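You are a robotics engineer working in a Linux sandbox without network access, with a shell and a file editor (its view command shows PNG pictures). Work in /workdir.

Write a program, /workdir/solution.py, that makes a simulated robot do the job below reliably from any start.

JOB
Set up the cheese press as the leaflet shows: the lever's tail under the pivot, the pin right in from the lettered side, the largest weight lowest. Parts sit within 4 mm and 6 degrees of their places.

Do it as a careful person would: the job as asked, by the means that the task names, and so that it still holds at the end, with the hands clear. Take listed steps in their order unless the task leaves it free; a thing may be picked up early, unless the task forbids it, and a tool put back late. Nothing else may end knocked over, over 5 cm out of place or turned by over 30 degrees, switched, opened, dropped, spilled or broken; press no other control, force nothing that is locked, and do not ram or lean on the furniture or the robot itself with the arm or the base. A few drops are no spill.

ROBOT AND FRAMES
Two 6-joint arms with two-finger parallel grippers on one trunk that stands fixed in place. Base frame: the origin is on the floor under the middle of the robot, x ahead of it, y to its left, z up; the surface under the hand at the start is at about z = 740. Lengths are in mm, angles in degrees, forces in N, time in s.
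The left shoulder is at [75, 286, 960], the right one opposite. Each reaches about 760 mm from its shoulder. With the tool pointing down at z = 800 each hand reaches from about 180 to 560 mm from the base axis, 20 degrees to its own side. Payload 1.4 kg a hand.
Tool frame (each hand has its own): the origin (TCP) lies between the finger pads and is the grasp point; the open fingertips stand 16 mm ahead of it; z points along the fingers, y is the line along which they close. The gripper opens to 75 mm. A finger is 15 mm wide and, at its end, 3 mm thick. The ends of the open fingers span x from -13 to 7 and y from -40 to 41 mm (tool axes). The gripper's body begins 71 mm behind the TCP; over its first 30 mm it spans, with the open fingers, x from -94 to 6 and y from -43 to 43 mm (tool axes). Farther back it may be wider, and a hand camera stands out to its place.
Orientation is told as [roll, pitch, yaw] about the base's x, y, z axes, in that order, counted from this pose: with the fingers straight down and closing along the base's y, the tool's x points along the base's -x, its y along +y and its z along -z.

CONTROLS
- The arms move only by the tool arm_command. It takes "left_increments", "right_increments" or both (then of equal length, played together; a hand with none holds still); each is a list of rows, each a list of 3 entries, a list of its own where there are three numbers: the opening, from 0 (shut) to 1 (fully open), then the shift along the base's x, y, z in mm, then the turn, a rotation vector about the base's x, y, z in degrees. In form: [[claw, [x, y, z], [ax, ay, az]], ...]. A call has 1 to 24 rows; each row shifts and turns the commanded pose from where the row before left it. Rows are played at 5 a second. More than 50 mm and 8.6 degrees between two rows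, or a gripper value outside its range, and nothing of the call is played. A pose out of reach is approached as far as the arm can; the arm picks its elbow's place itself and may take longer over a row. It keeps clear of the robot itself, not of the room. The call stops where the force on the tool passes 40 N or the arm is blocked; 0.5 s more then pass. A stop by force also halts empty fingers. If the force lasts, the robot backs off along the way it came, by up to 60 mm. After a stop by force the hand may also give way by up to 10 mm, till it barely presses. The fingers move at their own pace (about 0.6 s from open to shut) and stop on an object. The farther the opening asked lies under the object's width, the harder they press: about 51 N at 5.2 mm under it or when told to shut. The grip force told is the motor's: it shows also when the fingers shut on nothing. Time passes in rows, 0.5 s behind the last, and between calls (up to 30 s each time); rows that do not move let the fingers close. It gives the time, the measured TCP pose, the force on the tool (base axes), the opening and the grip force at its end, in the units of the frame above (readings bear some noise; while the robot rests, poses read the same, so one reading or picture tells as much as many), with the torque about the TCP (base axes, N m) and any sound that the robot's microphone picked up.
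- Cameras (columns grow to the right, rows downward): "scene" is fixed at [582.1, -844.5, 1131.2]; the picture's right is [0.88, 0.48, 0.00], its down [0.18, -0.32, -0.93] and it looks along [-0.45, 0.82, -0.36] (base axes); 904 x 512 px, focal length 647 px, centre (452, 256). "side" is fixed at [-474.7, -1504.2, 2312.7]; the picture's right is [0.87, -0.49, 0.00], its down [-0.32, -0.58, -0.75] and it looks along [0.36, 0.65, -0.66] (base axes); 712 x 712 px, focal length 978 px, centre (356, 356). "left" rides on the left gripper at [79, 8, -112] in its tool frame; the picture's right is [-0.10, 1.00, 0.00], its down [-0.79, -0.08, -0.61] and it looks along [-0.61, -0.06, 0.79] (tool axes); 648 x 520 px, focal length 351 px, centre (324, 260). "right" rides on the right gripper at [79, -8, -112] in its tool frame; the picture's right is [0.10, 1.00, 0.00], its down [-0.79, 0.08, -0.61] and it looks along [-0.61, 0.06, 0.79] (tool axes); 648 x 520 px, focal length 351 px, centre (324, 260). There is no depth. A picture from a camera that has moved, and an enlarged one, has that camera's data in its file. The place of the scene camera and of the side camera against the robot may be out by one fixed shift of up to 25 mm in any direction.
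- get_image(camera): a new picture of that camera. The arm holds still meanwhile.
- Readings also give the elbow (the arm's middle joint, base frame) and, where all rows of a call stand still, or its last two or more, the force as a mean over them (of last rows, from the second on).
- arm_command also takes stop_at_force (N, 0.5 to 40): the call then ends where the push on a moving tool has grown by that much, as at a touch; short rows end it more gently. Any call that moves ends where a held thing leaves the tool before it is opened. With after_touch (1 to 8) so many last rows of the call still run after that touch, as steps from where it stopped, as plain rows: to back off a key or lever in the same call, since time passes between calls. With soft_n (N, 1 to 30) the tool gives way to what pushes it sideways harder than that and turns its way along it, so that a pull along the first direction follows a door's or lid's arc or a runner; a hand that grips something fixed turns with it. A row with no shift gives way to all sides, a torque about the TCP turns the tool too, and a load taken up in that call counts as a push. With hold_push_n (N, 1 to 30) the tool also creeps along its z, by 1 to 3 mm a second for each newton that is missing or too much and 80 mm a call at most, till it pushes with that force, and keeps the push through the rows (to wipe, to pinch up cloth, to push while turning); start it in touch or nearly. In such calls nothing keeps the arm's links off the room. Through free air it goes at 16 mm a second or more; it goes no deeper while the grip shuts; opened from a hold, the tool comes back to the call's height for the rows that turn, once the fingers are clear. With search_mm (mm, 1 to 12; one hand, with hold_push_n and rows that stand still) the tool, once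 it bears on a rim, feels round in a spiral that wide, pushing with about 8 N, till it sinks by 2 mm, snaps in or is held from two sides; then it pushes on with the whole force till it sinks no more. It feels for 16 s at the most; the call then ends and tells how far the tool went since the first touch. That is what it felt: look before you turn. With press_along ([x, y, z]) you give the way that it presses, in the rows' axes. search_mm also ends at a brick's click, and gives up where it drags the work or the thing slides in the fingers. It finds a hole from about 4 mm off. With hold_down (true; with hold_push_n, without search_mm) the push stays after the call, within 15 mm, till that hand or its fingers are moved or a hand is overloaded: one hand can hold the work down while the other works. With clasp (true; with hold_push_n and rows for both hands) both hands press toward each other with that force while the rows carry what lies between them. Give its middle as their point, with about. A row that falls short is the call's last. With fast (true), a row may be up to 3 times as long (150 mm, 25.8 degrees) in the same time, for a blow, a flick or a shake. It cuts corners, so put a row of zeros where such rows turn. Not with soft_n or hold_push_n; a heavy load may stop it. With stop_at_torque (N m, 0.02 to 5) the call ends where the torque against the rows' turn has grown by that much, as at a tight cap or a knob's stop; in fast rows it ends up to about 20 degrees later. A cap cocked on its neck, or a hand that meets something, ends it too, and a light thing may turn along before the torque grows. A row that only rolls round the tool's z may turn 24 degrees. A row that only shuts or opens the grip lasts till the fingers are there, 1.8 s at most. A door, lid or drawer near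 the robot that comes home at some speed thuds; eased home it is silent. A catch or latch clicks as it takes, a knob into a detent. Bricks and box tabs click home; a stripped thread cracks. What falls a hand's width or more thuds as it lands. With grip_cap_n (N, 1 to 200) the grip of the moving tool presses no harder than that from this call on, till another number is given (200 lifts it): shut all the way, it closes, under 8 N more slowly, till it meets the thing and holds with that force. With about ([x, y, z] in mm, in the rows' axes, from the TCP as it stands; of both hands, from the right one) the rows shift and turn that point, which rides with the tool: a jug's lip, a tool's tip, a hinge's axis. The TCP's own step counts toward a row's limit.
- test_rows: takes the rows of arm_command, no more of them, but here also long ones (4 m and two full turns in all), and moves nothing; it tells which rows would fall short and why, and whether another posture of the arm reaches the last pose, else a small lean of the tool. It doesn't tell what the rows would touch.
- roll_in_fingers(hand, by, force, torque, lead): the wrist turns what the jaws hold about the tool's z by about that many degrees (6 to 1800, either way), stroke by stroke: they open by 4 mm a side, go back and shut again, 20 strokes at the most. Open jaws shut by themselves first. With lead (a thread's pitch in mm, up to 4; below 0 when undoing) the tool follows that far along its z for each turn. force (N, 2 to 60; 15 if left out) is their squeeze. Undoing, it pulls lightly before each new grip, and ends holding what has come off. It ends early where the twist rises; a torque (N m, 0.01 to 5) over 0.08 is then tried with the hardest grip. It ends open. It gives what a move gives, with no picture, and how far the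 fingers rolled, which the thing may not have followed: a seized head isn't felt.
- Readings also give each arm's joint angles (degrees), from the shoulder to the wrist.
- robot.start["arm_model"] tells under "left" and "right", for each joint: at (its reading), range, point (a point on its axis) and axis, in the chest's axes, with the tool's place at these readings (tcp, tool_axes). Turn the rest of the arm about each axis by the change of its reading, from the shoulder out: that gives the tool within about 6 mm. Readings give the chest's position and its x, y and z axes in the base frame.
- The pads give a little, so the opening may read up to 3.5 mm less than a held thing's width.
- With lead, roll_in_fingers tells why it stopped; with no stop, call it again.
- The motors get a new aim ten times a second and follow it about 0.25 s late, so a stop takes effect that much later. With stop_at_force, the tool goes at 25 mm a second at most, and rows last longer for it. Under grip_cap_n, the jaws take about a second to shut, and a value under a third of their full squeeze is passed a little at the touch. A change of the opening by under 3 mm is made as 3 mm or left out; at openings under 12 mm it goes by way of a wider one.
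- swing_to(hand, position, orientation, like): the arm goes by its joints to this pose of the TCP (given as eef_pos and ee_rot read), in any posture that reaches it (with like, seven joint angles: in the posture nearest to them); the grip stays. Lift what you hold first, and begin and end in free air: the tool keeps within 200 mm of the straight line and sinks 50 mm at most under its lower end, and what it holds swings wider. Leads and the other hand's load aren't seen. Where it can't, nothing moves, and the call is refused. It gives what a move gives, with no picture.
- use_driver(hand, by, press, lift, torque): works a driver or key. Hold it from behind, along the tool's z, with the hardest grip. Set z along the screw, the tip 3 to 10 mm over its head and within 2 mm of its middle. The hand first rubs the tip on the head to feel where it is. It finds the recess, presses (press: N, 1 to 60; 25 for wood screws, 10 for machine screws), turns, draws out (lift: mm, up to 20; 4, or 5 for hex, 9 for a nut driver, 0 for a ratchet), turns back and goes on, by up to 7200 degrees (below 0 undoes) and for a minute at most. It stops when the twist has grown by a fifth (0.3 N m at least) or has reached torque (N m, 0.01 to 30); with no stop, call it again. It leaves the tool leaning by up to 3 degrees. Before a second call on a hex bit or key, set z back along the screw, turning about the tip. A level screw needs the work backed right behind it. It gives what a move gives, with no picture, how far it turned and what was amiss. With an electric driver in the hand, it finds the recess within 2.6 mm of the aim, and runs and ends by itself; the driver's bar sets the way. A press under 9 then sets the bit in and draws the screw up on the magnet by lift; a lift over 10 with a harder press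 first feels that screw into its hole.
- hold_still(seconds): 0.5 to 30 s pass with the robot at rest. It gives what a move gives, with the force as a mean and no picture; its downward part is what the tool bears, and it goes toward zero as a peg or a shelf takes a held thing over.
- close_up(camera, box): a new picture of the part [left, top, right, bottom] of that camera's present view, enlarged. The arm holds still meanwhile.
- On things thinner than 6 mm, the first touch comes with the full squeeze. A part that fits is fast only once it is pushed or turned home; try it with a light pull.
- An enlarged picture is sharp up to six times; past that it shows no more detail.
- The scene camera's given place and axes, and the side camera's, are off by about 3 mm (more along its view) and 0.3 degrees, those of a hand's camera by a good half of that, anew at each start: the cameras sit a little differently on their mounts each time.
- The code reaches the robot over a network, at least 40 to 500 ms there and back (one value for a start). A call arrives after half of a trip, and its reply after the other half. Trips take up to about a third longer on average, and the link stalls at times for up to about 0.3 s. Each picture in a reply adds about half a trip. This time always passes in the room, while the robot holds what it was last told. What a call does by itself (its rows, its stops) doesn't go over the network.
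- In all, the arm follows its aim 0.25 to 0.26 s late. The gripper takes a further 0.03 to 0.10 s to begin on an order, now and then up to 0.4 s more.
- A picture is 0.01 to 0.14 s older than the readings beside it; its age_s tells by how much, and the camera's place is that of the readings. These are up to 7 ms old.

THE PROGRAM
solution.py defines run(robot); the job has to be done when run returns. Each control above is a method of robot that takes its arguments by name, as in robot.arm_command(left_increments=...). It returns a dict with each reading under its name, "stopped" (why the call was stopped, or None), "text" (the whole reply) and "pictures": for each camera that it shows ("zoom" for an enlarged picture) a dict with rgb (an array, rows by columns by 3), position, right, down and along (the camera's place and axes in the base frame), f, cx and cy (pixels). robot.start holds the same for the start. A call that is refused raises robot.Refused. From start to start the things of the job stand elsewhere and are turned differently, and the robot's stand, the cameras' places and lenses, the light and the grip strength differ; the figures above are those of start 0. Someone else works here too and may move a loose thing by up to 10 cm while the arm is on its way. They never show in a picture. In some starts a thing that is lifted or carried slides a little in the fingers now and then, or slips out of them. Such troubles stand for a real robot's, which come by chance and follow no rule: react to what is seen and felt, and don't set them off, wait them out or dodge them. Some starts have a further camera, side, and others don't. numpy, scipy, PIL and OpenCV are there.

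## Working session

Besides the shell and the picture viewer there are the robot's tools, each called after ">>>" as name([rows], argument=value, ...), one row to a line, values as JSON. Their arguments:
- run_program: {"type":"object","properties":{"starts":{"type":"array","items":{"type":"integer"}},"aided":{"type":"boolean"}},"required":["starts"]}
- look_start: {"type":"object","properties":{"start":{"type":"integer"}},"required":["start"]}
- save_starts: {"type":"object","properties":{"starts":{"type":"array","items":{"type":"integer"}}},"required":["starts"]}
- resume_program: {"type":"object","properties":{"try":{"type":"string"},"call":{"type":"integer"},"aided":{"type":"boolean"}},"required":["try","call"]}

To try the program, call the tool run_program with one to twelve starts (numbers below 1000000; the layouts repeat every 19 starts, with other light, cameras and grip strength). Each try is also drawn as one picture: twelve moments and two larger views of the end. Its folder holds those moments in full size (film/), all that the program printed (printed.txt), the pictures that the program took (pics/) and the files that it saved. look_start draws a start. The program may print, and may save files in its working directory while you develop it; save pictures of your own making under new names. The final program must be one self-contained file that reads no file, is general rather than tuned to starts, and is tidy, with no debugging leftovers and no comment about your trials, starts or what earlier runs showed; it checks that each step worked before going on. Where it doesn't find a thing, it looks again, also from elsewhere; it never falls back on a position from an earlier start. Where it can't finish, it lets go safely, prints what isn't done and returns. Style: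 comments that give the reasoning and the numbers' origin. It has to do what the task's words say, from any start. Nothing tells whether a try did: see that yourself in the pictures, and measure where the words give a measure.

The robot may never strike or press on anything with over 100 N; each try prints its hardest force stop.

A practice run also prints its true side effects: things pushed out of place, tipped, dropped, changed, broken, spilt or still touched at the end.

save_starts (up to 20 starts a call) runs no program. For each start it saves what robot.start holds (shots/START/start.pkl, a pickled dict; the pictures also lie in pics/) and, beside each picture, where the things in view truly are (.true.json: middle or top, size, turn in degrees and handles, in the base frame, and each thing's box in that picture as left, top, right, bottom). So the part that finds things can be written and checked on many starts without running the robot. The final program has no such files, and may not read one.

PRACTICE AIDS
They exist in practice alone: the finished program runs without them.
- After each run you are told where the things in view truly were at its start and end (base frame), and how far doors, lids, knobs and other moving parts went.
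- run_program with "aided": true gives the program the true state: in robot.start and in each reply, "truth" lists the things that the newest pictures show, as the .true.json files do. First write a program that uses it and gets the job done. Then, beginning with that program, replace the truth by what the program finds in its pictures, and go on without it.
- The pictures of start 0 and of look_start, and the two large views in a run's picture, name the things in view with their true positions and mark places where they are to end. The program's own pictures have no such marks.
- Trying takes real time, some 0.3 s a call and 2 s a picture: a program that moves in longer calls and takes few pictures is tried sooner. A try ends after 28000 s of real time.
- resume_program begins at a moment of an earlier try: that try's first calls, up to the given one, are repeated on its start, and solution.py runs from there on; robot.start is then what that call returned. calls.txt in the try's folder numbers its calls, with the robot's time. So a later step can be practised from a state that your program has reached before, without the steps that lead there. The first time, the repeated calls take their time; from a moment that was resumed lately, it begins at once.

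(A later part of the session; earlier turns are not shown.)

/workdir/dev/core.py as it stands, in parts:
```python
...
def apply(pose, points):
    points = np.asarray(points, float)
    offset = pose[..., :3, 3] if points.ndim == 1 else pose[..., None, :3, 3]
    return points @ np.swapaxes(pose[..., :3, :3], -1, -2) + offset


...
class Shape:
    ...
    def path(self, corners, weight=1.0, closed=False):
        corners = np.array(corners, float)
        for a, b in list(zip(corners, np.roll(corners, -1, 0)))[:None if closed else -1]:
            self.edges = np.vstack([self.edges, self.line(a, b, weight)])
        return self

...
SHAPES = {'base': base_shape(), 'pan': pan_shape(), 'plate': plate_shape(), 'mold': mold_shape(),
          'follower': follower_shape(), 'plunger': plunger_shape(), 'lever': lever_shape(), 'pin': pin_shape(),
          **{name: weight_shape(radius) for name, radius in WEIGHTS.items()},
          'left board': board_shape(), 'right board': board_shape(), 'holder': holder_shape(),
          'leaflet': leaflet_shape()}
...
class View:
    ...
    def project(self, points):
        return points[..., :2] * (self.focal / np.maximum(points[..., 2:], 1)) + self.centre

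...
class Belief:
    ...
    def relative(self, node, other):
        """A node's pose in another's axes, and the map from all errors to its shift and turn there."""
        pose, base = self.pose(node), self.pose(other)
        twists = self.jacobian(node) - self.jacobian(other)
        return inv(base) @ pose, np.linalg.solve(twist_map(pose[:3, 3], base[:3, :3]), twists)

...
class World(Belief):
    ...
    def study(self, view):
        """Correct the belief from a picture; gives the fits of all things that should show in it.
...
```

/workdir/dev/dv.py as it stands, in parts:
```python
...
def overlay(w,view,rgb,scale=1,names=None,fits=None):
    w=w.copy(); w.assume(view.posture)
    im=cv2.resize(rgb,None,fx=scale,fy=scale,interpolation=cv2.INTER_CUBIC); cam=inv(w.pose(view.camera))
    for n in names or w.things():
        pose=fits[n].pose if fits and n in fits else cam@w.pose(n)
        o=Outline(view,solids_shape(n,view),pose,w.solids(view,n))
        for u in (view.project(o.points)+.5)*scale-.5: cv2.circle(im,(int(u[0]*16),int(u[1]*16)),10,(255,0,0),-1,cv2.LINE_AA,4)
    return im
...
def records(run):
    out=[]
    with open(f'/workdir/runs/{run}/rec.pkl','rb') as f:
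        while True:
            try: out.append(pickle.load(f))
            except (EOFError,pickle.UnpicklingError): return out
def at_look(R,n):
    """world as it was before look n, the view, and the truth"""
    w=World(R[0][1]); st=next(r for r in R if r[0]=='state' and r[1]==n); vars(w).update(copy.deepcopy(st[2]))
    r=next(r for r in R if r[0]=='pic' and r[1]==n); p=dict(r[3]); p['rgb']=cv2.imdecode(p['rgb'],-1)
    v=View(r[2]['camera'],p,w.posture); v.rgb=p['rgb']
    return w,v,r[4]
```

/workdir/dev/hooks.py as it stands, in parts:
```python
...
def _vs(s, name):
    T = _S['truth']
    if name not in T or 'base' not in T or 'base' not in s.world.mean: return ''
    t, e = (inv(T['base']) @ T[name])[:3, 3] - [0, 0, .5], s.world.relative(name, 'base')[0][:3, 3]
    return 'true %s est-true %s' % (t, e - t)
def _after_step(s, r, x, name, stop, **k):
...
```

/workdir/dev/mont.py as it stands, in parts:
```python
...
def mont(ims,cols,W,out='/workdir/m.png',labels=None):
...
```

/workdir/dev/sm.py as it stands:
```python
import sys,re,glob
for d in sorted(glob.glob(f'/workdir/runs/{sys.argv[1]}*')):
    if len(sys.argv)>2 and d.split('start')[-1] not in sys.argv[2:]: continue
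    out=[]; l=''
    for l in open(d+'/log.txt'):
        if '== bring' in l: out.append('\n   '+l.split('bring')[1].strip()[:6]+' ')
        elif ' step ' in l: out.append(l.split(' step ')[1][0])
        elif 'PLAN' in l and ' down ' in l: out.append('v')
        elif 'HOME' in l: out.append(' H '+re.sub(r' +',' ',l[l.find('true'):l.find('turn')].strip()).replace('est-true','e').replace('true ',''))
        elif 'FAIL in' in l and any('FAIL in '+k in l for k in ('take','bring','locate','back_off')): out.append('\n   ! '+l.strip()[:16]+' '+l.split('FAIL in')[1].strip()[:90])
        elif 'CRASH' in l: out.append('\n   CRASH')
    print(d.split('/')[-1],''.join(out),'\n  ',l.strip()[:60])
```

>>> run_program(starts=[9,7,5,4], aided=true)

```text
start 9: the program ran to its end; ended at 1581 s after 936 calls; force stops 0; side effects: none; picture: runs/017_start9/film.png
truly, at the start (base frame, mm): cheese press base middle [430.0, -45.0, 832.0], turned -87.0 degrees; whey pan middle [322.0, 238.0, 759.0], turned -91.0 degrees; draining plate middle [477.0, 236.0, 760.0], turned -91.0 degrees; cheese mold middle [320.0, -310.0, 784.0], turned -90.0 degrees; curd follower middle [435.0, -305.0, 768.0], turned -90.0 degrees; forked plunger middle [528.0, -335.0, 788.0], turned 19.0 degrees; press lever middle [398.0, 352.0, 787.0], turned -1.0 degrees; plunger pin middle [307.0, -417.0, 759.0], turned -90.0 degrees; large iron weight middle [385.0, -417.0, 757.0], turned -90.0 degrees; medium iron weight middle [457.0, -404.0, 757.0], turned 77.0 degrees; small iron weight middle [528.0, -413.0, 757.0], turned -94.0 degrees; cheese press parts board middle [398.0, 267.0, 749.0], turned -91.0 degrees; cheese press parts board middle [405.0, -355.0, 752.0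], turned -90.0 degrees
truly, at the end (base frame, mm): cheese press base middle [431.0, -44.0, 832.0], turned -87.0 degrees; whey pan middle [430.0, 6.0, 771.0], turned -59.0 degrees; draining plate middle [431.0, 7.0, 776.0], turned 168.0 degrees; cheese mold middle [432.0, 7.0, 805.0], turned 60.0 degrees; curd follower middle [433.0, 7.0, 834.0], turned -73.0 degrees; forked plunger middle [433.0, 7.0, 866.0], turned 97.0 degrees; press lever middle [440.0, -44.0, 914.0], turned -83.0 degrees; plunger pin middle [405.0, -21.0, 842.0], turned 170.0 degrees; large iron weight middle [385.0, -417.0, 757.0], turned -90.0 degrees; medium iron weight middle [457.0, -404.0, 757.0], turned 77.0 degrees; small iron weight middle [528.0, -413.0, 757.0], turned -94.0 degrees; cheese press parts board middle [398.0, 267.0, 749.0], turned -91.0 degrees; cheese press leaflet middle [684.0, -80.0, 873.0], turned -95.0 degrees; cheese press parts board middle [405.0, -355.0, 752.0], turned -90.0 degrees
pin: the pin does not go in
pin: the pin is not where it was left
pin: the pin is nowhere to be seen
pin: the pin is nowhere to be seen
pin: no hand can reach the pin and bring it on
pin: the right arm stopped short (out of reach)
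pin: the right arm stopped short (out of reach)
pin: the right arm stopped short (out of reach)
pin: the right arm stopped short (out of reach)
pin: the right arm stopped short (out of reach)
Not done: pin, large weight, medium weight, small weight (the pin would not go to its place)

start 7: the program ran to its end; ended at 2122 s after 1319 calls; force stops 0; side effects: press plunger is still touched; press pin is still touched; picture: runs/017_start7/film.png
truly, at the start (base frame, mm): cheese press base middle [357.0, -66.0, 832.0], turned -91.0 degrees; whey pan middle [258.0, 232.0, 759.0], turned -94.0 degrees; draining plate middle [413.0, 221.0, 760.0], turned -94.0 degrees; cheese mold middle [270.0, -310.0, 784.0], turned -90.0 degrees; curd follower middle [408.0, -308.0, 768.0], turned 4.0 degrees; forked plunger middle [487.0, -340.0, 788.0], turned -137.0 degrees; press lever middle [341.0, 341.0, 787.0], turned -4.0 degrees; plunger pin middle [257.0, -417.0, 759.0], turned -90.0 degrees; large iron weight middle [335.0, -417.0, 757.0], turned -90.0 degrees; medium iron weight middle [405.0, -417.0, 757.0], turned -90.0 degrees; small iron weight middle [489.0, -425.0, 757.0], turned 147.0 degrees; cheese press parts board middle [355.0, -355.0, 752.0], turned -90.0 degrees; cheese press parts board middle [335.0, 256.0, 749.0], turned -94.0 degrees; blue t-shirt middle [535.0, -616.0, 768.0], its own corners (two of the hem, then the upper outer ends) [[472.0, -598.0, 742.0], [501.0, -685.0, 742.0], [531.0, -712.0, 741.0], [491.0, -534.0, 741.0]], the middle of its top edge [635.0, -637.0, 742.0], 20% lying open; cheese press leaflet middle [625.0, -82.0, 873.0], turned -90.0 degrees
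truly, at the end (base frame, mm): cheese press base middle [353.0, -66.0, 832.0], turned -89.0 degrees; whey pan middle [350.0, -16.0, 771.0], turned -140.0 degrees; draining plate middle [349.0, -16.0, 776.0], turned -36.0 degrees; cheese mold middle [348.0, -17.0, 805.0], turned -120.0 degrees; curd follower middle [347.0, -17.0, 834.0], turned -82.0 degrees; forked plunger middle [268.0, -324.0, 789.0], turned -136.0 degrees; press lever middle [376.0, -206.0, 831.0], turned -82.0 degrees; plunger pin middle [241.0, -297.0, 812.0], turned 5.0 degrees; large iron weight middle [335.0, -417.0, 757.0], turned -90.0 degrees; medium iron weight middle [405.0, -417.0, 757.0], turned -90.0 degrees; small iron weight middle [489.0, -425.0, 757.0], turned 147.0 degrees; cheese press parts board middle [355.0, -355.0, 752.0], turned -90.0 degrees; cheese press parts board middle [335.0, 256.0, 749.0], turned -94.0 degrees; cheese press leaflet middle [625.0, -82.0, 873.0], turned -90.0 degrees
plunger: the right arm stopped short (stopped in row 13 (right hand): the held thing left the tool; the commanded pose is now the measured one)
pin: the pin does not go in
pin: the pin does not go in
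pin: the fingers missed the pin
pin: the right arm stopped short (out of reach)
pin: the right arm stopped short (out of reach)
pin: the right arm stopped short (out of reach)
pin: the right arm stopped short (out of reach)
pin: the right arm stopped short (out of reach)
pin: the right arm stopped short (out of reach)
pin: the right arm stopped short (stopped in row 6 (right hand): the arm was blocked (hand on something outside); the commanded pose is now the measured one)
Not done: pin, large weight, medium weight, small weight (the pin would not go to its place)

start 5: the program ran to its end; ended at 3379 s after 1858 calls; force stops 0; side effects: none; picture: runs/017_start5/film.png
truly, at the start (base frame, mm): cheese press base middle [446.0, 40.0, 832.0], turned -1.0 degrees; whey pan middle [371.0, 383.0, 759.0], turned -93.0 degrees; draining plate middle [504.0, 275.0, 757.0], turned 174.0 degrees; cheese mold middle [325.0, -166.0, 784.0], turned -12.0 degrees; curd follower middle [485.0, -155.0, 768.0], turned -90.0 degrees; forked plunger middle [570.0, -155.0, 788.0], turned -90.0 degrees; press lever middle [451.0, 494.0, 787.0], turned -3.0 degrees; plunger pin middle [357.0, -267.0, 759.0], turned -90.0 degrees; large iron weight middle [435.0, -267.0, 757.0], turned -90.0 degrees; medium iron weight middle [505.0, -267.0, 757.0], turned -90.0 degrees; small iron weight middle [584.0, -277.0, 757.0], turned -49.0 degrees; cheese press parts board middle [455.0, -205.0, 752.0], turned -90.0 degrees; cheese press parts board middle [448.0, 409.0, 749.0], turned -93.0 degrees; blue t-shirt middle [635.0, -466.0, 768.0], its own corners (two of the hem, then the upper outer ends) [[572.0, -448.0, 742.0], [601.0, -535.0, 742.0], [631.0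, -562.0, 741.0], [591.0, -383.0, 741.0]], the middle of its top edge [735.0, -487.0, 742.0], 20% lying open
truly, at the end (base frame, mm): cheese press base middle [444.0, 45.0, 832.0], turned 1.0 degrees; whey pan middle [394.0, 46.0, 771.0], turned -94.0 degrees; draining plate middle [394.0, 47.0, 776.0], turned 127.0 degrees; cheese mold middle [394.0, 48.0, 805.0], turned 6.0 degrees; curd follower middle [395.0, 49.0, 834.0], turned -69.0 degrees; forked plunger middle [395.0, 50.0, 865.0], turned 5.0 degrees; press lever middle [447.0, 55.0, 913.0], turned 5.0 degrees; plunger pin middle [397.0, 44.0, 889.0], turned 2.0 degrees; large iron weight middle [568.0, 66.0, 907.0], turned -114.0 degrees; medium iron weight middle [568.0, 65.0, 921.0], turned -131.0 degrees; small iron weight middle [569.0, 65.0, 935.0], turned 72.0 degrees; cheese press parts board middle [448.0, 409.0, 749.0], turned -93.0 degrees; cheese press parts board middle [455.0, -205.0, 752.0], turned -90.0 degrees; blue t-shirt middle [635.0, -466.0, 768.0], its own corners (two of the hem, then the upper outer ends) [[572.0, -448.0, 742.0], [601.0, -535.0, 742.0], [631.0, -562.0, 741.0], [591.0, -383.0, 741.0]], the middle of its top edge [735.0, -487.0, 742.0], 20% lying open
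mold: the right arm stopped short (stopped in row 14 (right hand): the held thing left the tool; the commanded pose is now the measured one)
lever: the lever is not where it was left
lever: the lever is not where it was
lever: the lever is not where it was
lever: the fingers missed the lever
lever: the lever is not where it was left
pin: the pin does not go in
pin: the pin does not go in
pin: the pin does not go in
small weight: no hand can reach the small weight and bring it on
small weight: the small weight is not where it was
small weight: the small weight does not go in
small weight: the small weight does not go in
small weight: the small weight does not go in

start 4: the program ran to its end; ended at 2394 s after 1147 calls; force stops 0; side effects: press lever on the floor; picture: runs/017_start4/film.png
truly, at the start (base frame, mm): cheese press base middle [438.0, -51.0, 832.0], turned 176.0 degrees; whey pan middle [340.0, 240.0, 759.0], turned -56.0 degrees; draining plate middle [519.0, 223.0, 760.0], turned -99.0 degrees; cheese mold middle [386.0, -268.0, 784.0], turned 88.0 degrees; curd follower middle [488.0, -247.0, 768.0], turned -90.0 degrees; forked plunger middle [573.0, -248.0, 788.0], turned -90.0 degrees; press lever middle [456.0, 349.0, 787.0], turned -9.0 degrees; plunger pin middle [359.0, -359.0, 759.0], turned -90.0 degrees; large iron weight middle [437.0, -359.0, 757.0], turned -90.0 degrees; medium iron weight middle [507.0, -359.0, 757.0], turned -90.0 degrees; small iron weight middle [567.0, -360.0, 757.0], turned -90.0 degrees; cheese press parts board middle [444.0, 265.0, 749.0], turned -99.0 degrees; cheese press parts board middle [457.0, -297.0, 752.0], turned -90.0 degrees
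truly, at the end (base frame, mm): cheese press base middle [438.0, -54.0, 832.0], turned 176.0 degrees; whey pan middle [488.0, -59.0, 771.0], turned -81.0 degrees; draining plate middle [488.0, -60.0, 776.0], turned -75.0 degrees; cheese mold middle [488.0, -60.0, 805.0], turned 149.0 degrees; curd follower middle [487.0, -59.0, 834.0], turned -54.0 degrees; forked plunger middle [488.0, -59.0, 866.0], turned 36.0 degrees; press lever middle [19.0, -295.0, 18.0], turned -10.0 degrees; plunger pin middle [484.0, -26.0, 858.0], turned -140.0 degrees; large iron weight middle [437.0, -359.0, 757.0], turned -90.0 degrees; medium iron weight middle [507.0, -359.0, 757.0], turned -90.0 degrees; small iron weight middle [567.0, -360.0, 757.0], turned -90.0 degrees; cheese press parts board middle [444.0, 265.0, 749.0], turned -99.0 degrees; cheese press parts board middle [458.0, -297.0, 752.0], turned -90.0 degrees
pin: the pin does not go in
pin: the pin does not go in
pin: the pin does not go in
pin: the left arm has no clear way
pin: the pin is not where it was left
pin: the pin is not where it was left
pin: the pin is nowhere to be seen
pin: the pin is nowhere to be seen
pin: the pin is nowhere to be seen
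pin: the pin is nowhere to be seen
Not done: pin, large weight, medium weight, small weight (the pin would not go to its place)
```

```bash
cd /workdir/dev; python3 sm.py 017 | cut -c1-200
```

```text
017_start4 
   pan fffffffTTTT H [-0.2 0.5 22. ] e [-0.4 -0.4 0.8]
   plate fffTT H [-1.1 -0.6 26. ] e [ 0.3 0.1 -1. ]
   mold ffffffffTTTTT H [-0.2 0.5 31. ] e [1.1 0.5 1.1]
   follow fffffTTTT H [-0.2 0.5 76. ] e [ 0.2 0.1 -0.2]
   plunge fffffTTTTTT H [-1.1 -0.6 88. ] e [1.3 0.3 0.4]v
   lever vfT
   lever fffffffTTTTfffTTTTfffT H [ 2. 0.1 137. ] e [-1.4 0.1 1.8]v
   pin vfT
   pin fffffffTTTTbbbffffffffTTTbbbffffTTTTbbbffffTTTbbbfffffTTTbbbfffffTTTT
   ! 1896 1022.7 c494 bring the pin does not go inbbbb
   pin ffffTTTTbbbffffffTTTTTbbbfffffTTTTbbbfffffTTTTTbbbffffTTTTTbbbfffffTTTT
   ! 2536 1301.8 c662 bring the pin does not go inbbbb
   pin fffffTTTTbbbfffffTTTTTbbbffffTTTTbbbfffffTTTTbbbffffTTTTTbbbffffffTTTT
   ! 3189 1578.6 c828 bring the pin does not go inbbbb
   pin v
   ! 3237 1599.6 c839 bring the left arm has no clear way
   pin vfT
   pin fffffffffTTTTTbbbfffffTTTTTTbbbffffffTTTTTTT
   ! 3729 1828.2 c964 back_off the pin is not where it was leftv
   pin vfT
   pin ffffffTTTTTT
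   ! 4103 2080.5 c105 back_off the pin is not where it was left
   ! 4184 2144.9 c107 locate the pin is nowhere to be seen
   ! 4286 2229.2 c110 locate the pin is nowhere to be seen
   ! 4382 2309.7 c112 locate the pin is nowhere to be seen
   ! 4488 2393.3 c114 locate the pin is nowhere to be seen 
   4488 2393.3 c1147 END
017_start5 
   pan fffTT H [ 0. -0.9 22. ] e [ 1.1 1.3 -0.2]
   plate fffTT H [-1. -0.9 26. ] e [ 1.2 1. -0.6]
   ! 428 213.7 c88 FA back_off the right arm stopped short (stopped in row 14 (right hand): the held thing left 
   mold fffTTT H [ 1. 0.1 31. ] e [-0.9 0.4 0.2]
   follow ffffTTTTT H [-0. 1.1 76. ] e [0.5 0.3 0.1]
   plunge ffffffTTTTTT H [ 0.9 3.1 88. ] e [ 0.3 -1. 2.1]
   lever fffTTTTTTfffffffTTTTTfffffT
   ! 1149 552.7 c275  back_off the lever is not where it was left
   ! 1267 630.3 c287  take the lever is not where it wasv
   ! 1436 748.3 c313  take the lever is not where it was
   ! 1533 830.2 c334  take the fingers missed the lever
   ! 1541 834.2 c337  back_off the lever is not where it was leftv
   lever vfT
   lever ffffTTTfffTTTffT H [ 2. -1. 137.] e [-2.1 1.3 1.6]
   pin fffTTTTTTTbbbffffffTTTTTTTbbbffffTTTTTTTTbbbffffffTTTTTTTTbbbffffTTTTTTTTbbbfffTTTTTTTT
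   ! 2633 1365.0 c616 bring the pin does not go inbbbb
   pin fffTTTTTTTTTTTTbbbb
   pin fffTTTTTTTTTbbbb
   pin fffTTTTTbbbffffTTTTTTbbbffffTTTTTbbbffffTTTTTbbbffffTTTTTbbbffffTTTT
   ! 3642 1822.7 c889 bring the pin does not go inbbbb
   pin fffTTTTTbbbffffTTTTTbbbffffTTTTTbbbfffffffbbfffffTTTTTbbbfffffTTTTTT
   ! 4190 2076.2 c105 bring the pin does not go inbbbb
   pin fffTTTTTbbbfffffTTTTTbbbfffffffbbfffTTTTTTbbbffffffTTTTTTTTTTTTTbbbb
   pin fffTTTTTT H [ 3.6 -13.2 150. ] e [ 1.1 1.3 -0. ]
   large  ffffTTTTTT H [173.3 13.9 161. ] e [1.2 1.4 0.4]
   medium fffTTTTTTTTT H [173.3 14.9 174. ] e [0.6 0.4 1.9]
   ! 5187 2589.2 c134 take no hand can reach the small weight and bring it on
   ! 5214 2612.8 c135 take the small weight is not where it was
   small  fffTTTTTbbbffffTTTTTbbbffffTTTTbbbfffffTTTTTbbbffffffTTTbbbfffTTTT
   ! 5879 2864.3 c151 bring the small weight does not go in
   small  fffffTTTTbbbffffTTTTbbbfffTTTbbbffffTTTTTbbbffffffTTbbbfffTTT
   ! 6456 3058.4 c165 bring the small weight does not go in
   small  ffffTTTTTbbbfffffTTTTbbbffffTTTTbbbffffffTTTTTbbbffffTTTTbbbffffTTTT
   ! 7041 3272.4 c180 bring the small weight does not go in
   small  vfT
   small  ffffTTTT H [175.3 17.8 188. ] e [0. 1.8 0.6] 
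   7180 3379.2 c1858 END
017_start7 
   pan ffffTT H [ 1. -1.9 22. ] e [ 0.1 0.4 -1.5]
   plate ffffffTT H [ 1. -1.9 26. ] e [-0.3 1. -0.4]
   mold fffTTT H [ 1. -0.9 31. ] e [-0.3 0.6 -0. ]
   follow fffTTTT H [ 1. -1.9 76. ] e [-0.7 0.3 0.2]
   ! 558 327.9 c169 F back_off the right arm stopped short (stopped in row 13 (right hand): the held thing left 
   plunge fffTTTT H [ 0. -0.9 88. ] e [0. 0.8 0.7]
   lever fffffffTTTffTTTTffT H [ 1. 1.1 137. ] e [-0.4 0.4 2. ]v
   pin vfT
   pin fffTTTTTTTTTTbbbffffTTTTTTTTTTTTbbbfffffTTTTTTTTTTTbbbfffffTTTTTTTTTTTbbbfffffffffffbbfffTTTTT
   ! 1839 858.6 c504  bring the pin does not go inbbb
   pin ffffTTTTTbbbffffffffbbffffTTTTTTTTTTTbbbffffTTTTTTTTTbbbffffffffffTTbbbfffff
   ! 2541 1117.6 c679 bring the pin does not go inbbbb
   pin fffffffTTTTTTTbbbffffffffTTTTTTTTbbbfffTTTTTTTTbbbfffTTTTTTTTbbbfffTTTTTTTTbbbfffffTTTTTTTTTbbbb
   pin fffTTTTTTbbbb
   pin fffffTTTTTTbbbb
   pin fffTTTTTTbbbb
   pin fffTTTTTT
   ! 4262 1772.0 c109 take the fingers missed the pinbbbb
   pin ffffTTTTTTTTTTTTTbbbffffffTTTTTTTbbbffffffTTTTTTTTbbbfffffffTTTTTTTbbbffffffTTTTTTt
   ! 5382 2057.3 c129 bring the right arm stopped short (out of reach)bbbt
   ! 5466 2074.9 c130 back_off the right arm stopped short (out of reach)t
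   ! 5495 2079.4 c130 back_off the right arm stopped short (out of reach)
   ! 5505 2080.8 c130 back_off the right arm stopped short (out of reach)
   ! 5516 2082.1 c130 back_off the right arm stopped short (out of reach)
   ! 5525 2083.5 c131 back_off the right arm stopped short (out of reach)
   pin vft
   ! 5701 2121.8 c131 bring the right arm stopped short (stopped in row 6 (right hand): the arm was blocked (han 
   5701 2121.8 c1319 END
017_start9 
   pan fffTT H [ 0.9 -1.4 22. ] e [-0.2 1.1 0.3]
   plate fffffffTTTT H [ 2. 0.5 26. ] e [-0.4 0.7 1. ]
   mold ffffTTT H [ 0. 1.6 31. ] e [1.5 0.1 0.7]
   follow ffffffffTTTT H [-1. 0.7 76. ] e [ 1. -0. 2.]
   plunge ffffTTTTT H [-0.1 -0.4 88. ] e [0.3 0.4 0.5]
   lever fffTTTTTTffTTTTTffT H [ 3. 0.9 137. ] e [-2. 0.6 2.4]v
   pin vfT
   pin fffTTTTTTTTTTTTbbbfffffffTTTTTTbbbb
   pin fffTTTTTTTTTTTbbbffffffTTTTTTTTTTTTTTTTbbbffffffTTTTTTTTTTTTTbbbfffffffTTTTTTbbbfffffffTTTTTTTTTTTbbbffffTTTTTTTTTTTTT
   ! 2391 1082.3 c651 bring the pin does not go inbbbb
   pin ffffTTTTTTTbbbfffffTTTTTTbbbfffffTTTTTTTTTTTTTTTbbbb
   pin fffTTTTbbbffffffTTTTTbbbffffTTTTTTTT
   ! 3180 1426.4 c880 back_off the pin is not where it was left
   ! 3249 1485.3 c903 locate the pin is nowhere to be seen
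   ! 3314 1542.1 c926 locate the pin is nowhere to be seen
   ! 3347 1558.5 c931 take no hand can reach the pin and bring it on
   ! 3360 1575.9 c932 back_off the right arm stopped short (out of reach)
   ! 3361 1577.3 c933 back_off the right arm stopped short (out of reach)
   ! 3362 1578.7 c934 back_off the right arm stopped short (out of reach)
   ! 3363 1580.1 c935 back_off the right arm stopped short (out of reach)
   ! 3364 1581.5 c936 back_off the right arm stopped short (out of reach) 
   3364 1581.5 c936 END
```

```bash
cd /workdir/dev; awk '/take pin/{f=1} f' ../runs/017_start9/log.txt | head -64 | sed 's/est-true/e/; s/  */ /g' | cut -c1-200
```

```text
 961 489.6 c276 == take pin
 975 489.6 c276 PLAN pin right cost 7.8 down [ 304.8 -396.6 759. ] pad [-9. 0. 1.5] lean -15
 999 516.5 c280 look#124 r rightB:0.91 pin:0.79 base:0.69 large:0.76
1004 519.9 c282 look#125 r rightB:0.89 pin:0.82 base:0.59 large:0.79
1008 522.7 c284 look#126 r rightB:0.86 pin:0.77
1012 524.7 c285 grip 0 -> 19.6
1021 528.5 c287 look#127 r rightB:0.91 pin:0.73 base:0.72
1021 528.5 c287 == bring pin
1033 528.5 c287 PLAN pin right cost 7.7 down [ 297.2 -416.9 759. ] pad [-10.5 0.1 2.1] lean -17
1058 545.4 c289 look#128 r rightB:0.95 pin:0.76 large:0.77 mediu:0.77
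1063 548.4 c291 look#129 r rightB:0.95 pin:0.80 large:0.75 mediu:0.73
1063 548.4 c291 step f was [ -0.5 -3.5 -21.4] miss [-1.8 1.2 -3. -0.5 0.5 -0. ] ex -0.0 lead [-2. -0.1 -1.8] true [ 412.2 -149. 28. ] e [-0.3 -1.7 1.1] F [0.4, -0.4, 2.3]
1068 550.7 c293 look#130 r rightB:0.95 pin:0.81 large:0.76 mediu:0.69
1068 550.7 c293 step T was [-1.8 1.2 -9. ] miss [ 0.3 -0.5 -0.5 -0.4 0.2 -0.1] ex -1.5 lead [ 0.8 0. -0.1] true [ 413. -152. 19.] e [-0.3 -1.3 1.6] F [0.4, 0.9, 2.8]
1072 552.8 c294 grip 32.8 -> 32.6
1072 552.8 c294 LEFT pin true [ 412.9 -152.2 19. ] e [-0.2 -1.1 1.6]
1077 556.5 c296 look#131 r rightB:0.95 pin:0.75 large:0.77 mediu:0.77 small:0.78
1077 556.5 c296 == take pin
1077 556.5 c296 PLAN pin right cost 0.6 home pad [-9. 0. 3.] lean 22
1082 561.1 c298 look#132 r rightB:0.80 large:0.74 pin:0.67 mediu:0.71 small:0.68 leafl:0.69! base:0.53 holde:0.71
1086 564.5 c300 look#133 r rightB:0.79 large:0.68 pin:0.62 mediu:0.70 small:0.70 base:0.62 holde:0.73 leafl:0.79!
1090 567.8 c302 look#134 r rightB:0.77 pin:0.59 large:0.71 mediu:0.70 small:0.80
1094 570.0 c303 grip 0 -> 19.4
1104 573.8 c305 look#135 r rightB:0.81 large:0.72 mediu:0.70 pin:0.54 small:0.73 leafl:0.63! holde:0.78 base:0.44!
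1104 573.8 c305 == bring pin
1104 573.8 c305 PLAN pin right cost 0.3 home pad [-8.4 0.1 2.5] lean 23
1125 584.4 c309 look#136 r base:0.68 pan:0.83 lever:0.73 plate:0.64 mold:0.69 plung:0.72 leftB:0.82 leafl:0.43! rightB:0.87 pin:0.29! follo:0.56 holde:0.78
1125 584.4 c309 wide pin (3, 5) False
1125 584.4 c309 wide pin (8, 12) False
1133 588.7 c311 look#137 r base:0.68 pan:0.80 plate:0.63 leftB:0.75 leafl:0.55 mold:0.62 lever:0.74 plung:0.79 pin:0.37! rightB:0.82
1133 588.7 c311 wide pin (3, 5) False
1133 588.7 c311 wide pin (8, 12) False
1140 591.8 c313 look#138 r base:0.66 pan:0.81 plate:0.66 leftB:0.73 leafl:0.53 mold:0.65 lever:0.73 pin:0.34! plung:0.81 rightB:0.82
1140 591.8 c313 wide pin (3, 5) False
1140 591.8 c313 wide pin (8, 12) False
1140 591.8 c313 step f was [ 8.5 -2. -1.9] miss [0.5 1.3 1.1 0.2 0.1 0.9] ex -1.6 lead [0.3 0.6 1.4] true [ 0.8 -68.5 148. ] e [ 0.2 -0.5 1.7] F [-3.7, -3.7, -1.2]
1146 594.6 c315 look#139 r base:0.67 pan:0.82 leafl:0.53 mold:0.68 plate:0.62 leftB:0.77 lever:0.72 pin:0.41! rightB:0.83 plung:0.82 follo:0.62
1146 594.6 c315 wide pin (3, 5) False
1146 594.6 c315 wide pin (8, 12) False
1146 594.6 c315 step f was [5.6 1.2 1.1] miss [-1.4 1.3 -0.5 0.3 0.5 0.6] ex -0.8 lead [-1.2 0.7 -0.3] true [ 1.1 -61.5 150. ] e [ 0.2 -0.5 1. ] F [-4.2, -3.4, -1.3]
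1149 594.6 c316 glance#140 lever:0.85 base:0.63 plung:0.74 mold:0.80 follo:0.69 leftB:0.79 pin:0.86 true [ 1.2 -60.5 150. ] e [ 0.2 -1.3 0.4]
1154 598.0 c318 look#141 r base:0.65 pan:0.82 leafl:0.51 plate:0.66 mold:0.64 leftB:0.75 lever:0.67 pin:0.34! rightB:0.81 plung:0.80 follo:0.51
1154 598.0 c318 wide pin (3, 5) False
1154 598.0 c318 wide pin (8, 12) False
1154 598.0 c318 step f was [1.1 1.4 0.1] miss [-0.9 0.6 0.1 0.3 0.4 0.5] ex -0.5 lead [-0.5 -0.1 0.3] true [ 0.2 -59.5 150. ] e [ 0.4 -0.4 0.4] F [-5.0, -4.3, -1.4]
1161 601.0 c320 look#142 r base:0.65 pan:0.81 leafl:0.58 mold:0.64 plate:0.62 leftB:0.76 lever:0.76 pin:0.44! plung:0.78 rightB:0.82 follo:0.65
1161 601.0 c320 wide pin (3, 5) True
1161 601.0 c320 step T was [7.8 0.5 0.1] miss [-6. -1.1 0.9 -0.5 2.4 0.5] ex -0.0 lead [-0.6 -1. 0. ] true [ -1.1 -51.4 150. ] e [ 0.1 5.3 -1.9] F [-4.2, -5.0, -1.4]
1170 604.2 c322 look#143 r base:0.67 pan:0.83 mold:0.67 plate:0.65 leafl:0.65 leftB:0.76 lever:0.79 pin:0.65 plung:0.74 rightB:0.82 follo:0.67
1170 604.2 c322 step T was [-5.6 -1.2 0.9] miss [-7.5 -1.8 0.6 0.2 0.4 -0.1] ex -2.1 lead [-1.6 -2.4 -0. ] true [ -0.6 -49.4 151. ] e [-0.6 5.1 -1. ] F [-4.4, -5.2, -2.0]
1176 606.7 c324 look#144 r base:0.67 pan:0.83 mold:0.68 plate:0.61 leafl:0.65 leftB:0.76 lever:0.78 pin:0.62 plung:0.76 rightB:0.82 follo:0.67
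1176 606.7 c324 step T was [ 0.1 -1.6 0.6] miss [-0.2 -1.6 0.9 0.3 0.4 0. ] ex -2.0 lead [-1.7 -3.3 0.3] true [ -0.6 -49.4 151. ] e [-0.5 5.3 -1.2] F [-1.5, 0.2, -0.5]
1186 609.3 c326 look#145 r base:0.65 pan:0.84 plate:0.69 mold:0.69 leftB:0.75 leafl:0.67 lever:0.58! pin:0.62 plung:0.65 rightB:0.81 follo:0.74
1186 609.3 c326 step T was [ 7.3 -1.5 0.8] miss [ 2. 0.4 0.3 0.2 -0.1 -0.4] ex -0.4 lead [ 0.1 -2. 0.1] true [ 1.9 -44.5 153. ] e [-0.7 5.7 -2.3] F [-4.8, -4.2, -2.0]
1196 611.9 c328 look#146 r base:0.66 pan:0.84 plate:0.67 mold:0.70 leftB:0.74 leafl:0.68 lever:0.59! pin:0.62 plung:0.65 rightB:0.82 follo:0.63
1196 611.9 c328 step T was [3.1 0.1 0.3] miss [ 1.5 0.3 0.7 0.3 -0.1 -0.1] ex -0.9 lead [ 1.5 -1.4 0.1] true [ 1.9 -43.5 153. ] e [-0.7 6.3 -2.3] F [-5.6, -4.3, -1.1]
1205 614.8 c330 look#147 r base:0.64 pan:0.86 plate:0.68 mold:0.69 leafl:0.72 leftB:0.77 lever:0.53! follo:0.64 pin:0.67 plung:0.72 rightB:0.71
1205 614.8 c330 step T was [9.5 0.2 0.7] miss [-0.6 0.7 1.1 0.2 0.2 0.5] ex -1.9 lead [ 0.8 -1.1 0.7] true [ 2.5 -32.5 152. ] e [-1.1 5.4 -1.9] F [-4.2, -2.4, -3.0]
1214 617.7 c332 look#148 r base:0.62 pan:0.86 plate:0.69 mold:0.71 leftB:0.73 lever:0.21! leafl:0.79 follo:0.64 pin:0.62 rightB:0.73 plung:0.75
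1214 617.7 c332 step T was [7.6 0.6 1.1] miss [ 1. 0.4 0.7 -0. 0.3 0.2] ex -1.4 lead [ 2. -0.6 1. ] true [ 2. -26.4 152. ] e [-0.5 6. -1.7] F [-6.5, -5.1, -4.0]
1222 620.1 c334 look#149 r base:0.63 pan:0.85 plate:0.71 mold:0.70 lever:0.22! leftB:0.73 leafl:0.86 follo:0.63 pin:0.67 plung:0.76 rightB:0.62
1222 620.1 c334 step T was [2.4 0.2 0.6] miss [ 1.3 -0.3 1. -0.2 0.1 -0.1] ex -1.1 lead [ 3.1 -0.5 1.3] true [ 2.3 -25.4 152. ] e [-0.8 6.1 -1.5] F [-6.5, -4.4, -3.3]
1234 623.0 c336 look#150 r base:0.64 pan:0.88 plate:0.72 mold:0.71 lever:0.25! leftB:0.77 follo:0.63 leafl:0.83 pin:0.67 plung:0.82 rightB:0.63
1234 623.0 c336 step T was [ 9.6 -0.1 0.9] miss [ 8.3 -0.3 1.9 -0.3 -0.8 0.1] ex 5.9 lead [10. 0.7 1.2] true [ 2.6 -23.4 152. ] e [-1.1 5.4 -1.7] F [-8.9, -5.0, -1.8]
```

```bash
cd /workdir/dev; cat t49.py; cat mont.py; python3 t49.py 017_start9 1.5 138 140 142 150 && echo ok
```

```text
from dv import *
R=records(sys.argv[1]); ims=[]
for n in map(int,sys.argv[3:]):
    w,v,T=at_look(R,n); f=w.study(v); s=float(sys.argv[2])
    ims.append(overlay(w,v,v.rgb,s)[...,::-1]); print(n,{k:(round(x.quality,2),x.taken) for k,x in f.items()})
W=max(i.shape[1] for i in ims); cv2.imwrite('/workdir/m.png',np.vstack([np.pad(i,((0,0),(0,W-i.shape[1]),(0,0))) for i in ims]))
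import sys,pickle,cv2,numpy as np
def mont(ims,cols,W,out='/workdir/m.png',labels=None):
    H=max(int(round(i.shape[0]*W/i.shape[1])) for i in ims)
    rows=(len(ims)+cols-1)//cols
    m=np.zeros((rows*H,cols*W,3),np.uint8)
    for k,i in enumerate(ims):
        h=int(round(i.shape[0]*W/i.shape[1]))
        j=cv2.resize(np.ascontiguousarray(i),(W,h),interpolation=cv2.INTER_AREA if W<i.shape[1] else cv2.INTER_CUBIC)
        if labels: cv2.putText(j,str(labels[k]),(3,14),0,.5,(255,0,255),1,cv2.LINE_AA)
        m[(k//cols)*H:(k//cols)*H+h,(k%cols)*W:(k%cols+1)*W]=j
    cv2.imwrite(out,m[:,:,::-1])
138 {'base': (np.float64(0.66), True), 'pan': (np.float64(0.81), True), 'plate': (np.float64(0.66), True), 'left board': (np.float64(0.73), True), 'leaflet': (np.float64(0.53), True), 'mold': (np.float64(0.64), True), 'lever': (np.float64(0.73), True), 'pin': (np.float64(0.34), np.False_), 'plunger': (np.float64(0.81), True), 'right board': (np.float64(0.82), True)}
140 {'lever': (np.float64(0.85), True), 'base': (np.float64(0.63), True), 'plunger': (np.float64(0.74), True), 'mold': (np.float64(0.8), True), 'follower': (np.float64(0.69), True), 'left board': (np.float64(0.79), True), 'pin': (np.float64(0.86), True)}
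142 {'base': (np.float64(0.65), True), 'pan': (np.float64(0.81), True), 'leaflet': (np.float64(0.58), True), 'mold': (np.float64(0.64), True), 'plate': (np.float64(0.63), True), 'left board': (np.float64(0.76), True), 'lever': (np.float64(0.76), True), 'pin': (np.float64(0.45), np.False_), 'plunger': (np.float64(0.79), True), 'right board': (np.float64(0.82), True), 'follower': (np.float64(0.66), True)}
150 {'base': (np.float64(0.64), True), 'pan': (np.float64(0.88), True), 'plate': (np.float64(0.72), True), 'mold': (np.float64(0.71), True), 'lever': (np.float64(0.25), np.False_), 'left board': (np.float64(0.77), True), 'follower': (np.float64(0.63), True), 'leaflet': (np.float64(0.83), True), 'pin': (np.float64(0.67), True), 'plunger': (np.float64(0.82), True), 'right board': (np.float64(0.63), True)}
ok
```

```bash
cd /workdir/dev; cat > crop.py <<'E'
"""crop.py RUN name halfpx cols W n... : raw and overlay round a part -> m.png ; n<0 raw only"""
from dv import *
R=records(sys.argv[1]); name=sys.argv[2].replace('_',' '); h=int(sys.argv[3]); ims=[]; L=[]
for n in map(int,sys.argv[6:]):
    w,v,T=at_look(R,abs(n)); f=w.study(v) if n>0 else {}; s=max(1,int(sys.argv[5])/(2*h))
    c=v.project(apply(w.relative(name,v.camera)[0],SHAPES[name].middle)); hh=min(h,*(v.size//2)); c=np.clip(c,hh,v.size-hh).astype(int)
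    for im in [cv2.resize(v.rgb,None,fx=s,fy=s,interpolation=cv2.INTER_CUBIC)]+([overlay(w,v,v.rgb,s)] if n>0 else []):
        ims.append(im[int((c[1]-hh)*s):int((c[1]+hh)*s),int((c[0]-hh)*s):int((c[0]+hh)*s)]); L.append(abs(n))
mont(ims,int(sys.argv[4]),int(sys.argv[5]),labels=L)
E
python3 crop.py 017_start9 pin 110 4 440 138 140 143 150 && echo ok
```

```text
ok
```

View /workdir/m.png

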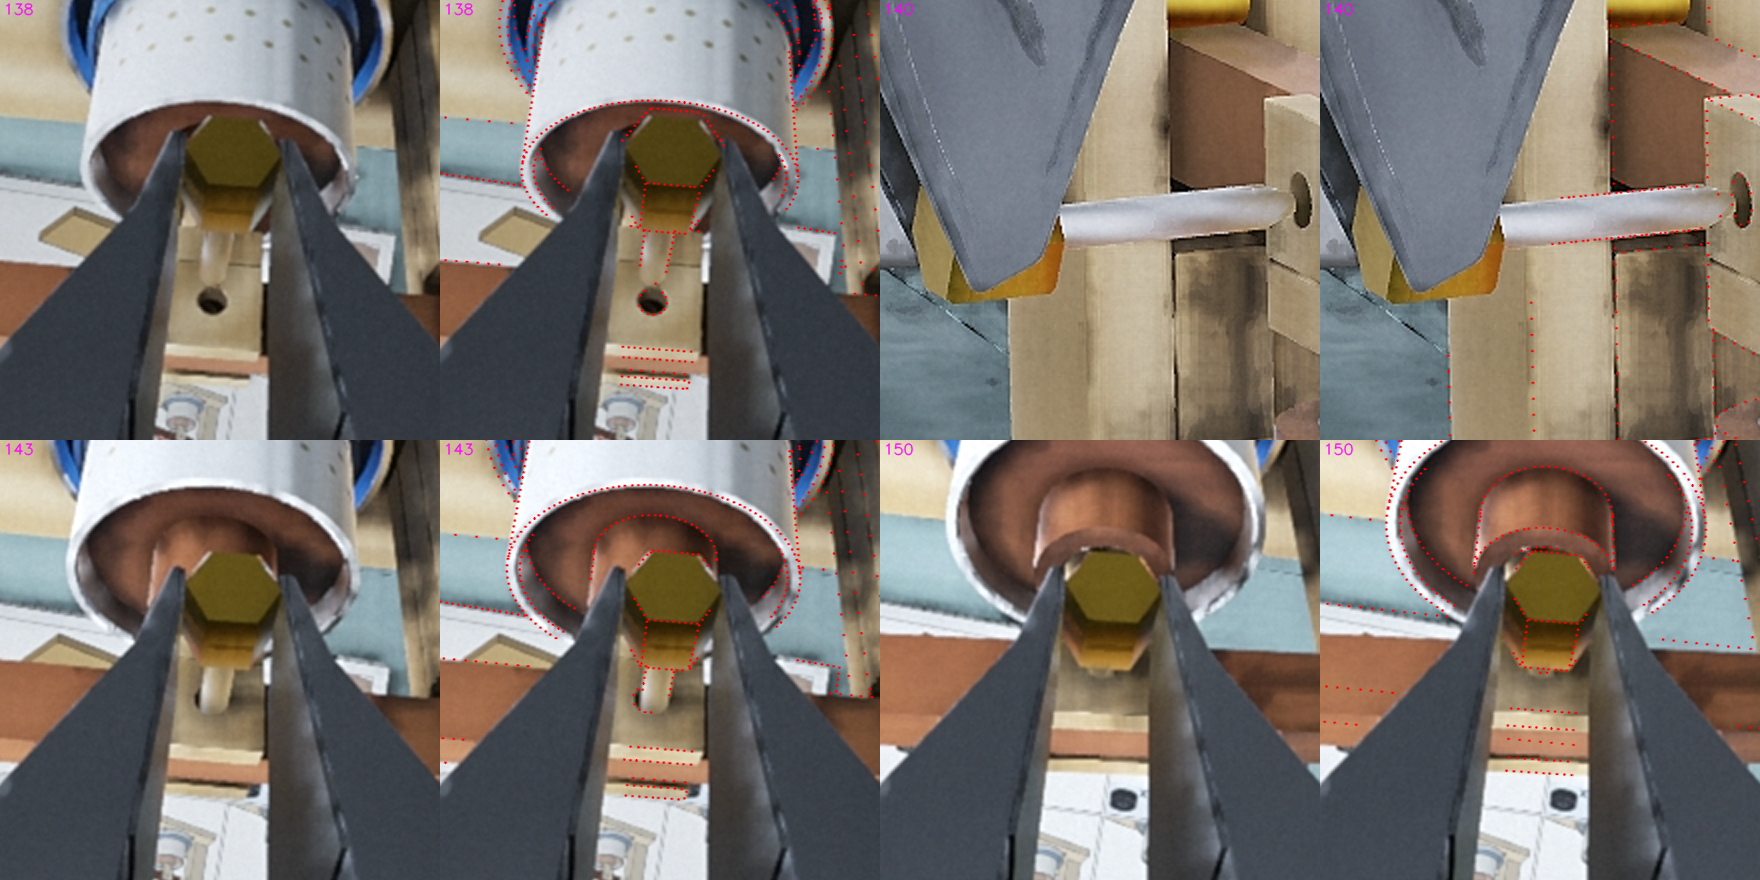

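```bash
cd /workdir/dev; python3 crop.py 017_start9 pin 50 4 440 125 131 133 138 && echo ok; python3 - <<'E'
import sys; sys.path.insert(0,'/workdir/dev')
from dv import *
R=records('017_start9')
for t in R[0][1]['truth']: print({k:v for k,v in t.items() if k in('name','size','handles')})
E
```

```text
ok
{'name': 'cheese press base', 'size': [320.0, 150.0, 185.0]}
{'name': 'whey pan', 'size': [124.0, 124.0, 18.0]}
{'name': 'draining plate', 'size': [115.0, 115.0, 20.0]}
{'name': 'cheese mold', 'size': [93.0, 93.0, 68.0]}
{'name': 'curd follower', 'size': [84.0, 84.0, 36.0]}
{'name': 'forked plunger', 'size': [28.0, 34.0, 76.0]}
{'name': 'press lever', 'size': [292.0, 30.0, 74.0]}
{'name': 'plunger pin', 'size': [18.0, 21.0, 60.0]}
{'name': 'large iron weight', 'size': [58.0, 58.0, 14.0]}
{'name': 'medium iron weight', 'size': [48.0, 48.0, 14.0]}
{'name': 'small iron weight', 'size': [38.0, 38.0, 14.0]}
{'name': 'cheese press parts board', 'size': [220.0, 300.0, 18.0]}
{'name': 'cheese press parts board', 'size': [220.0, 300.0, 24.0]}
```

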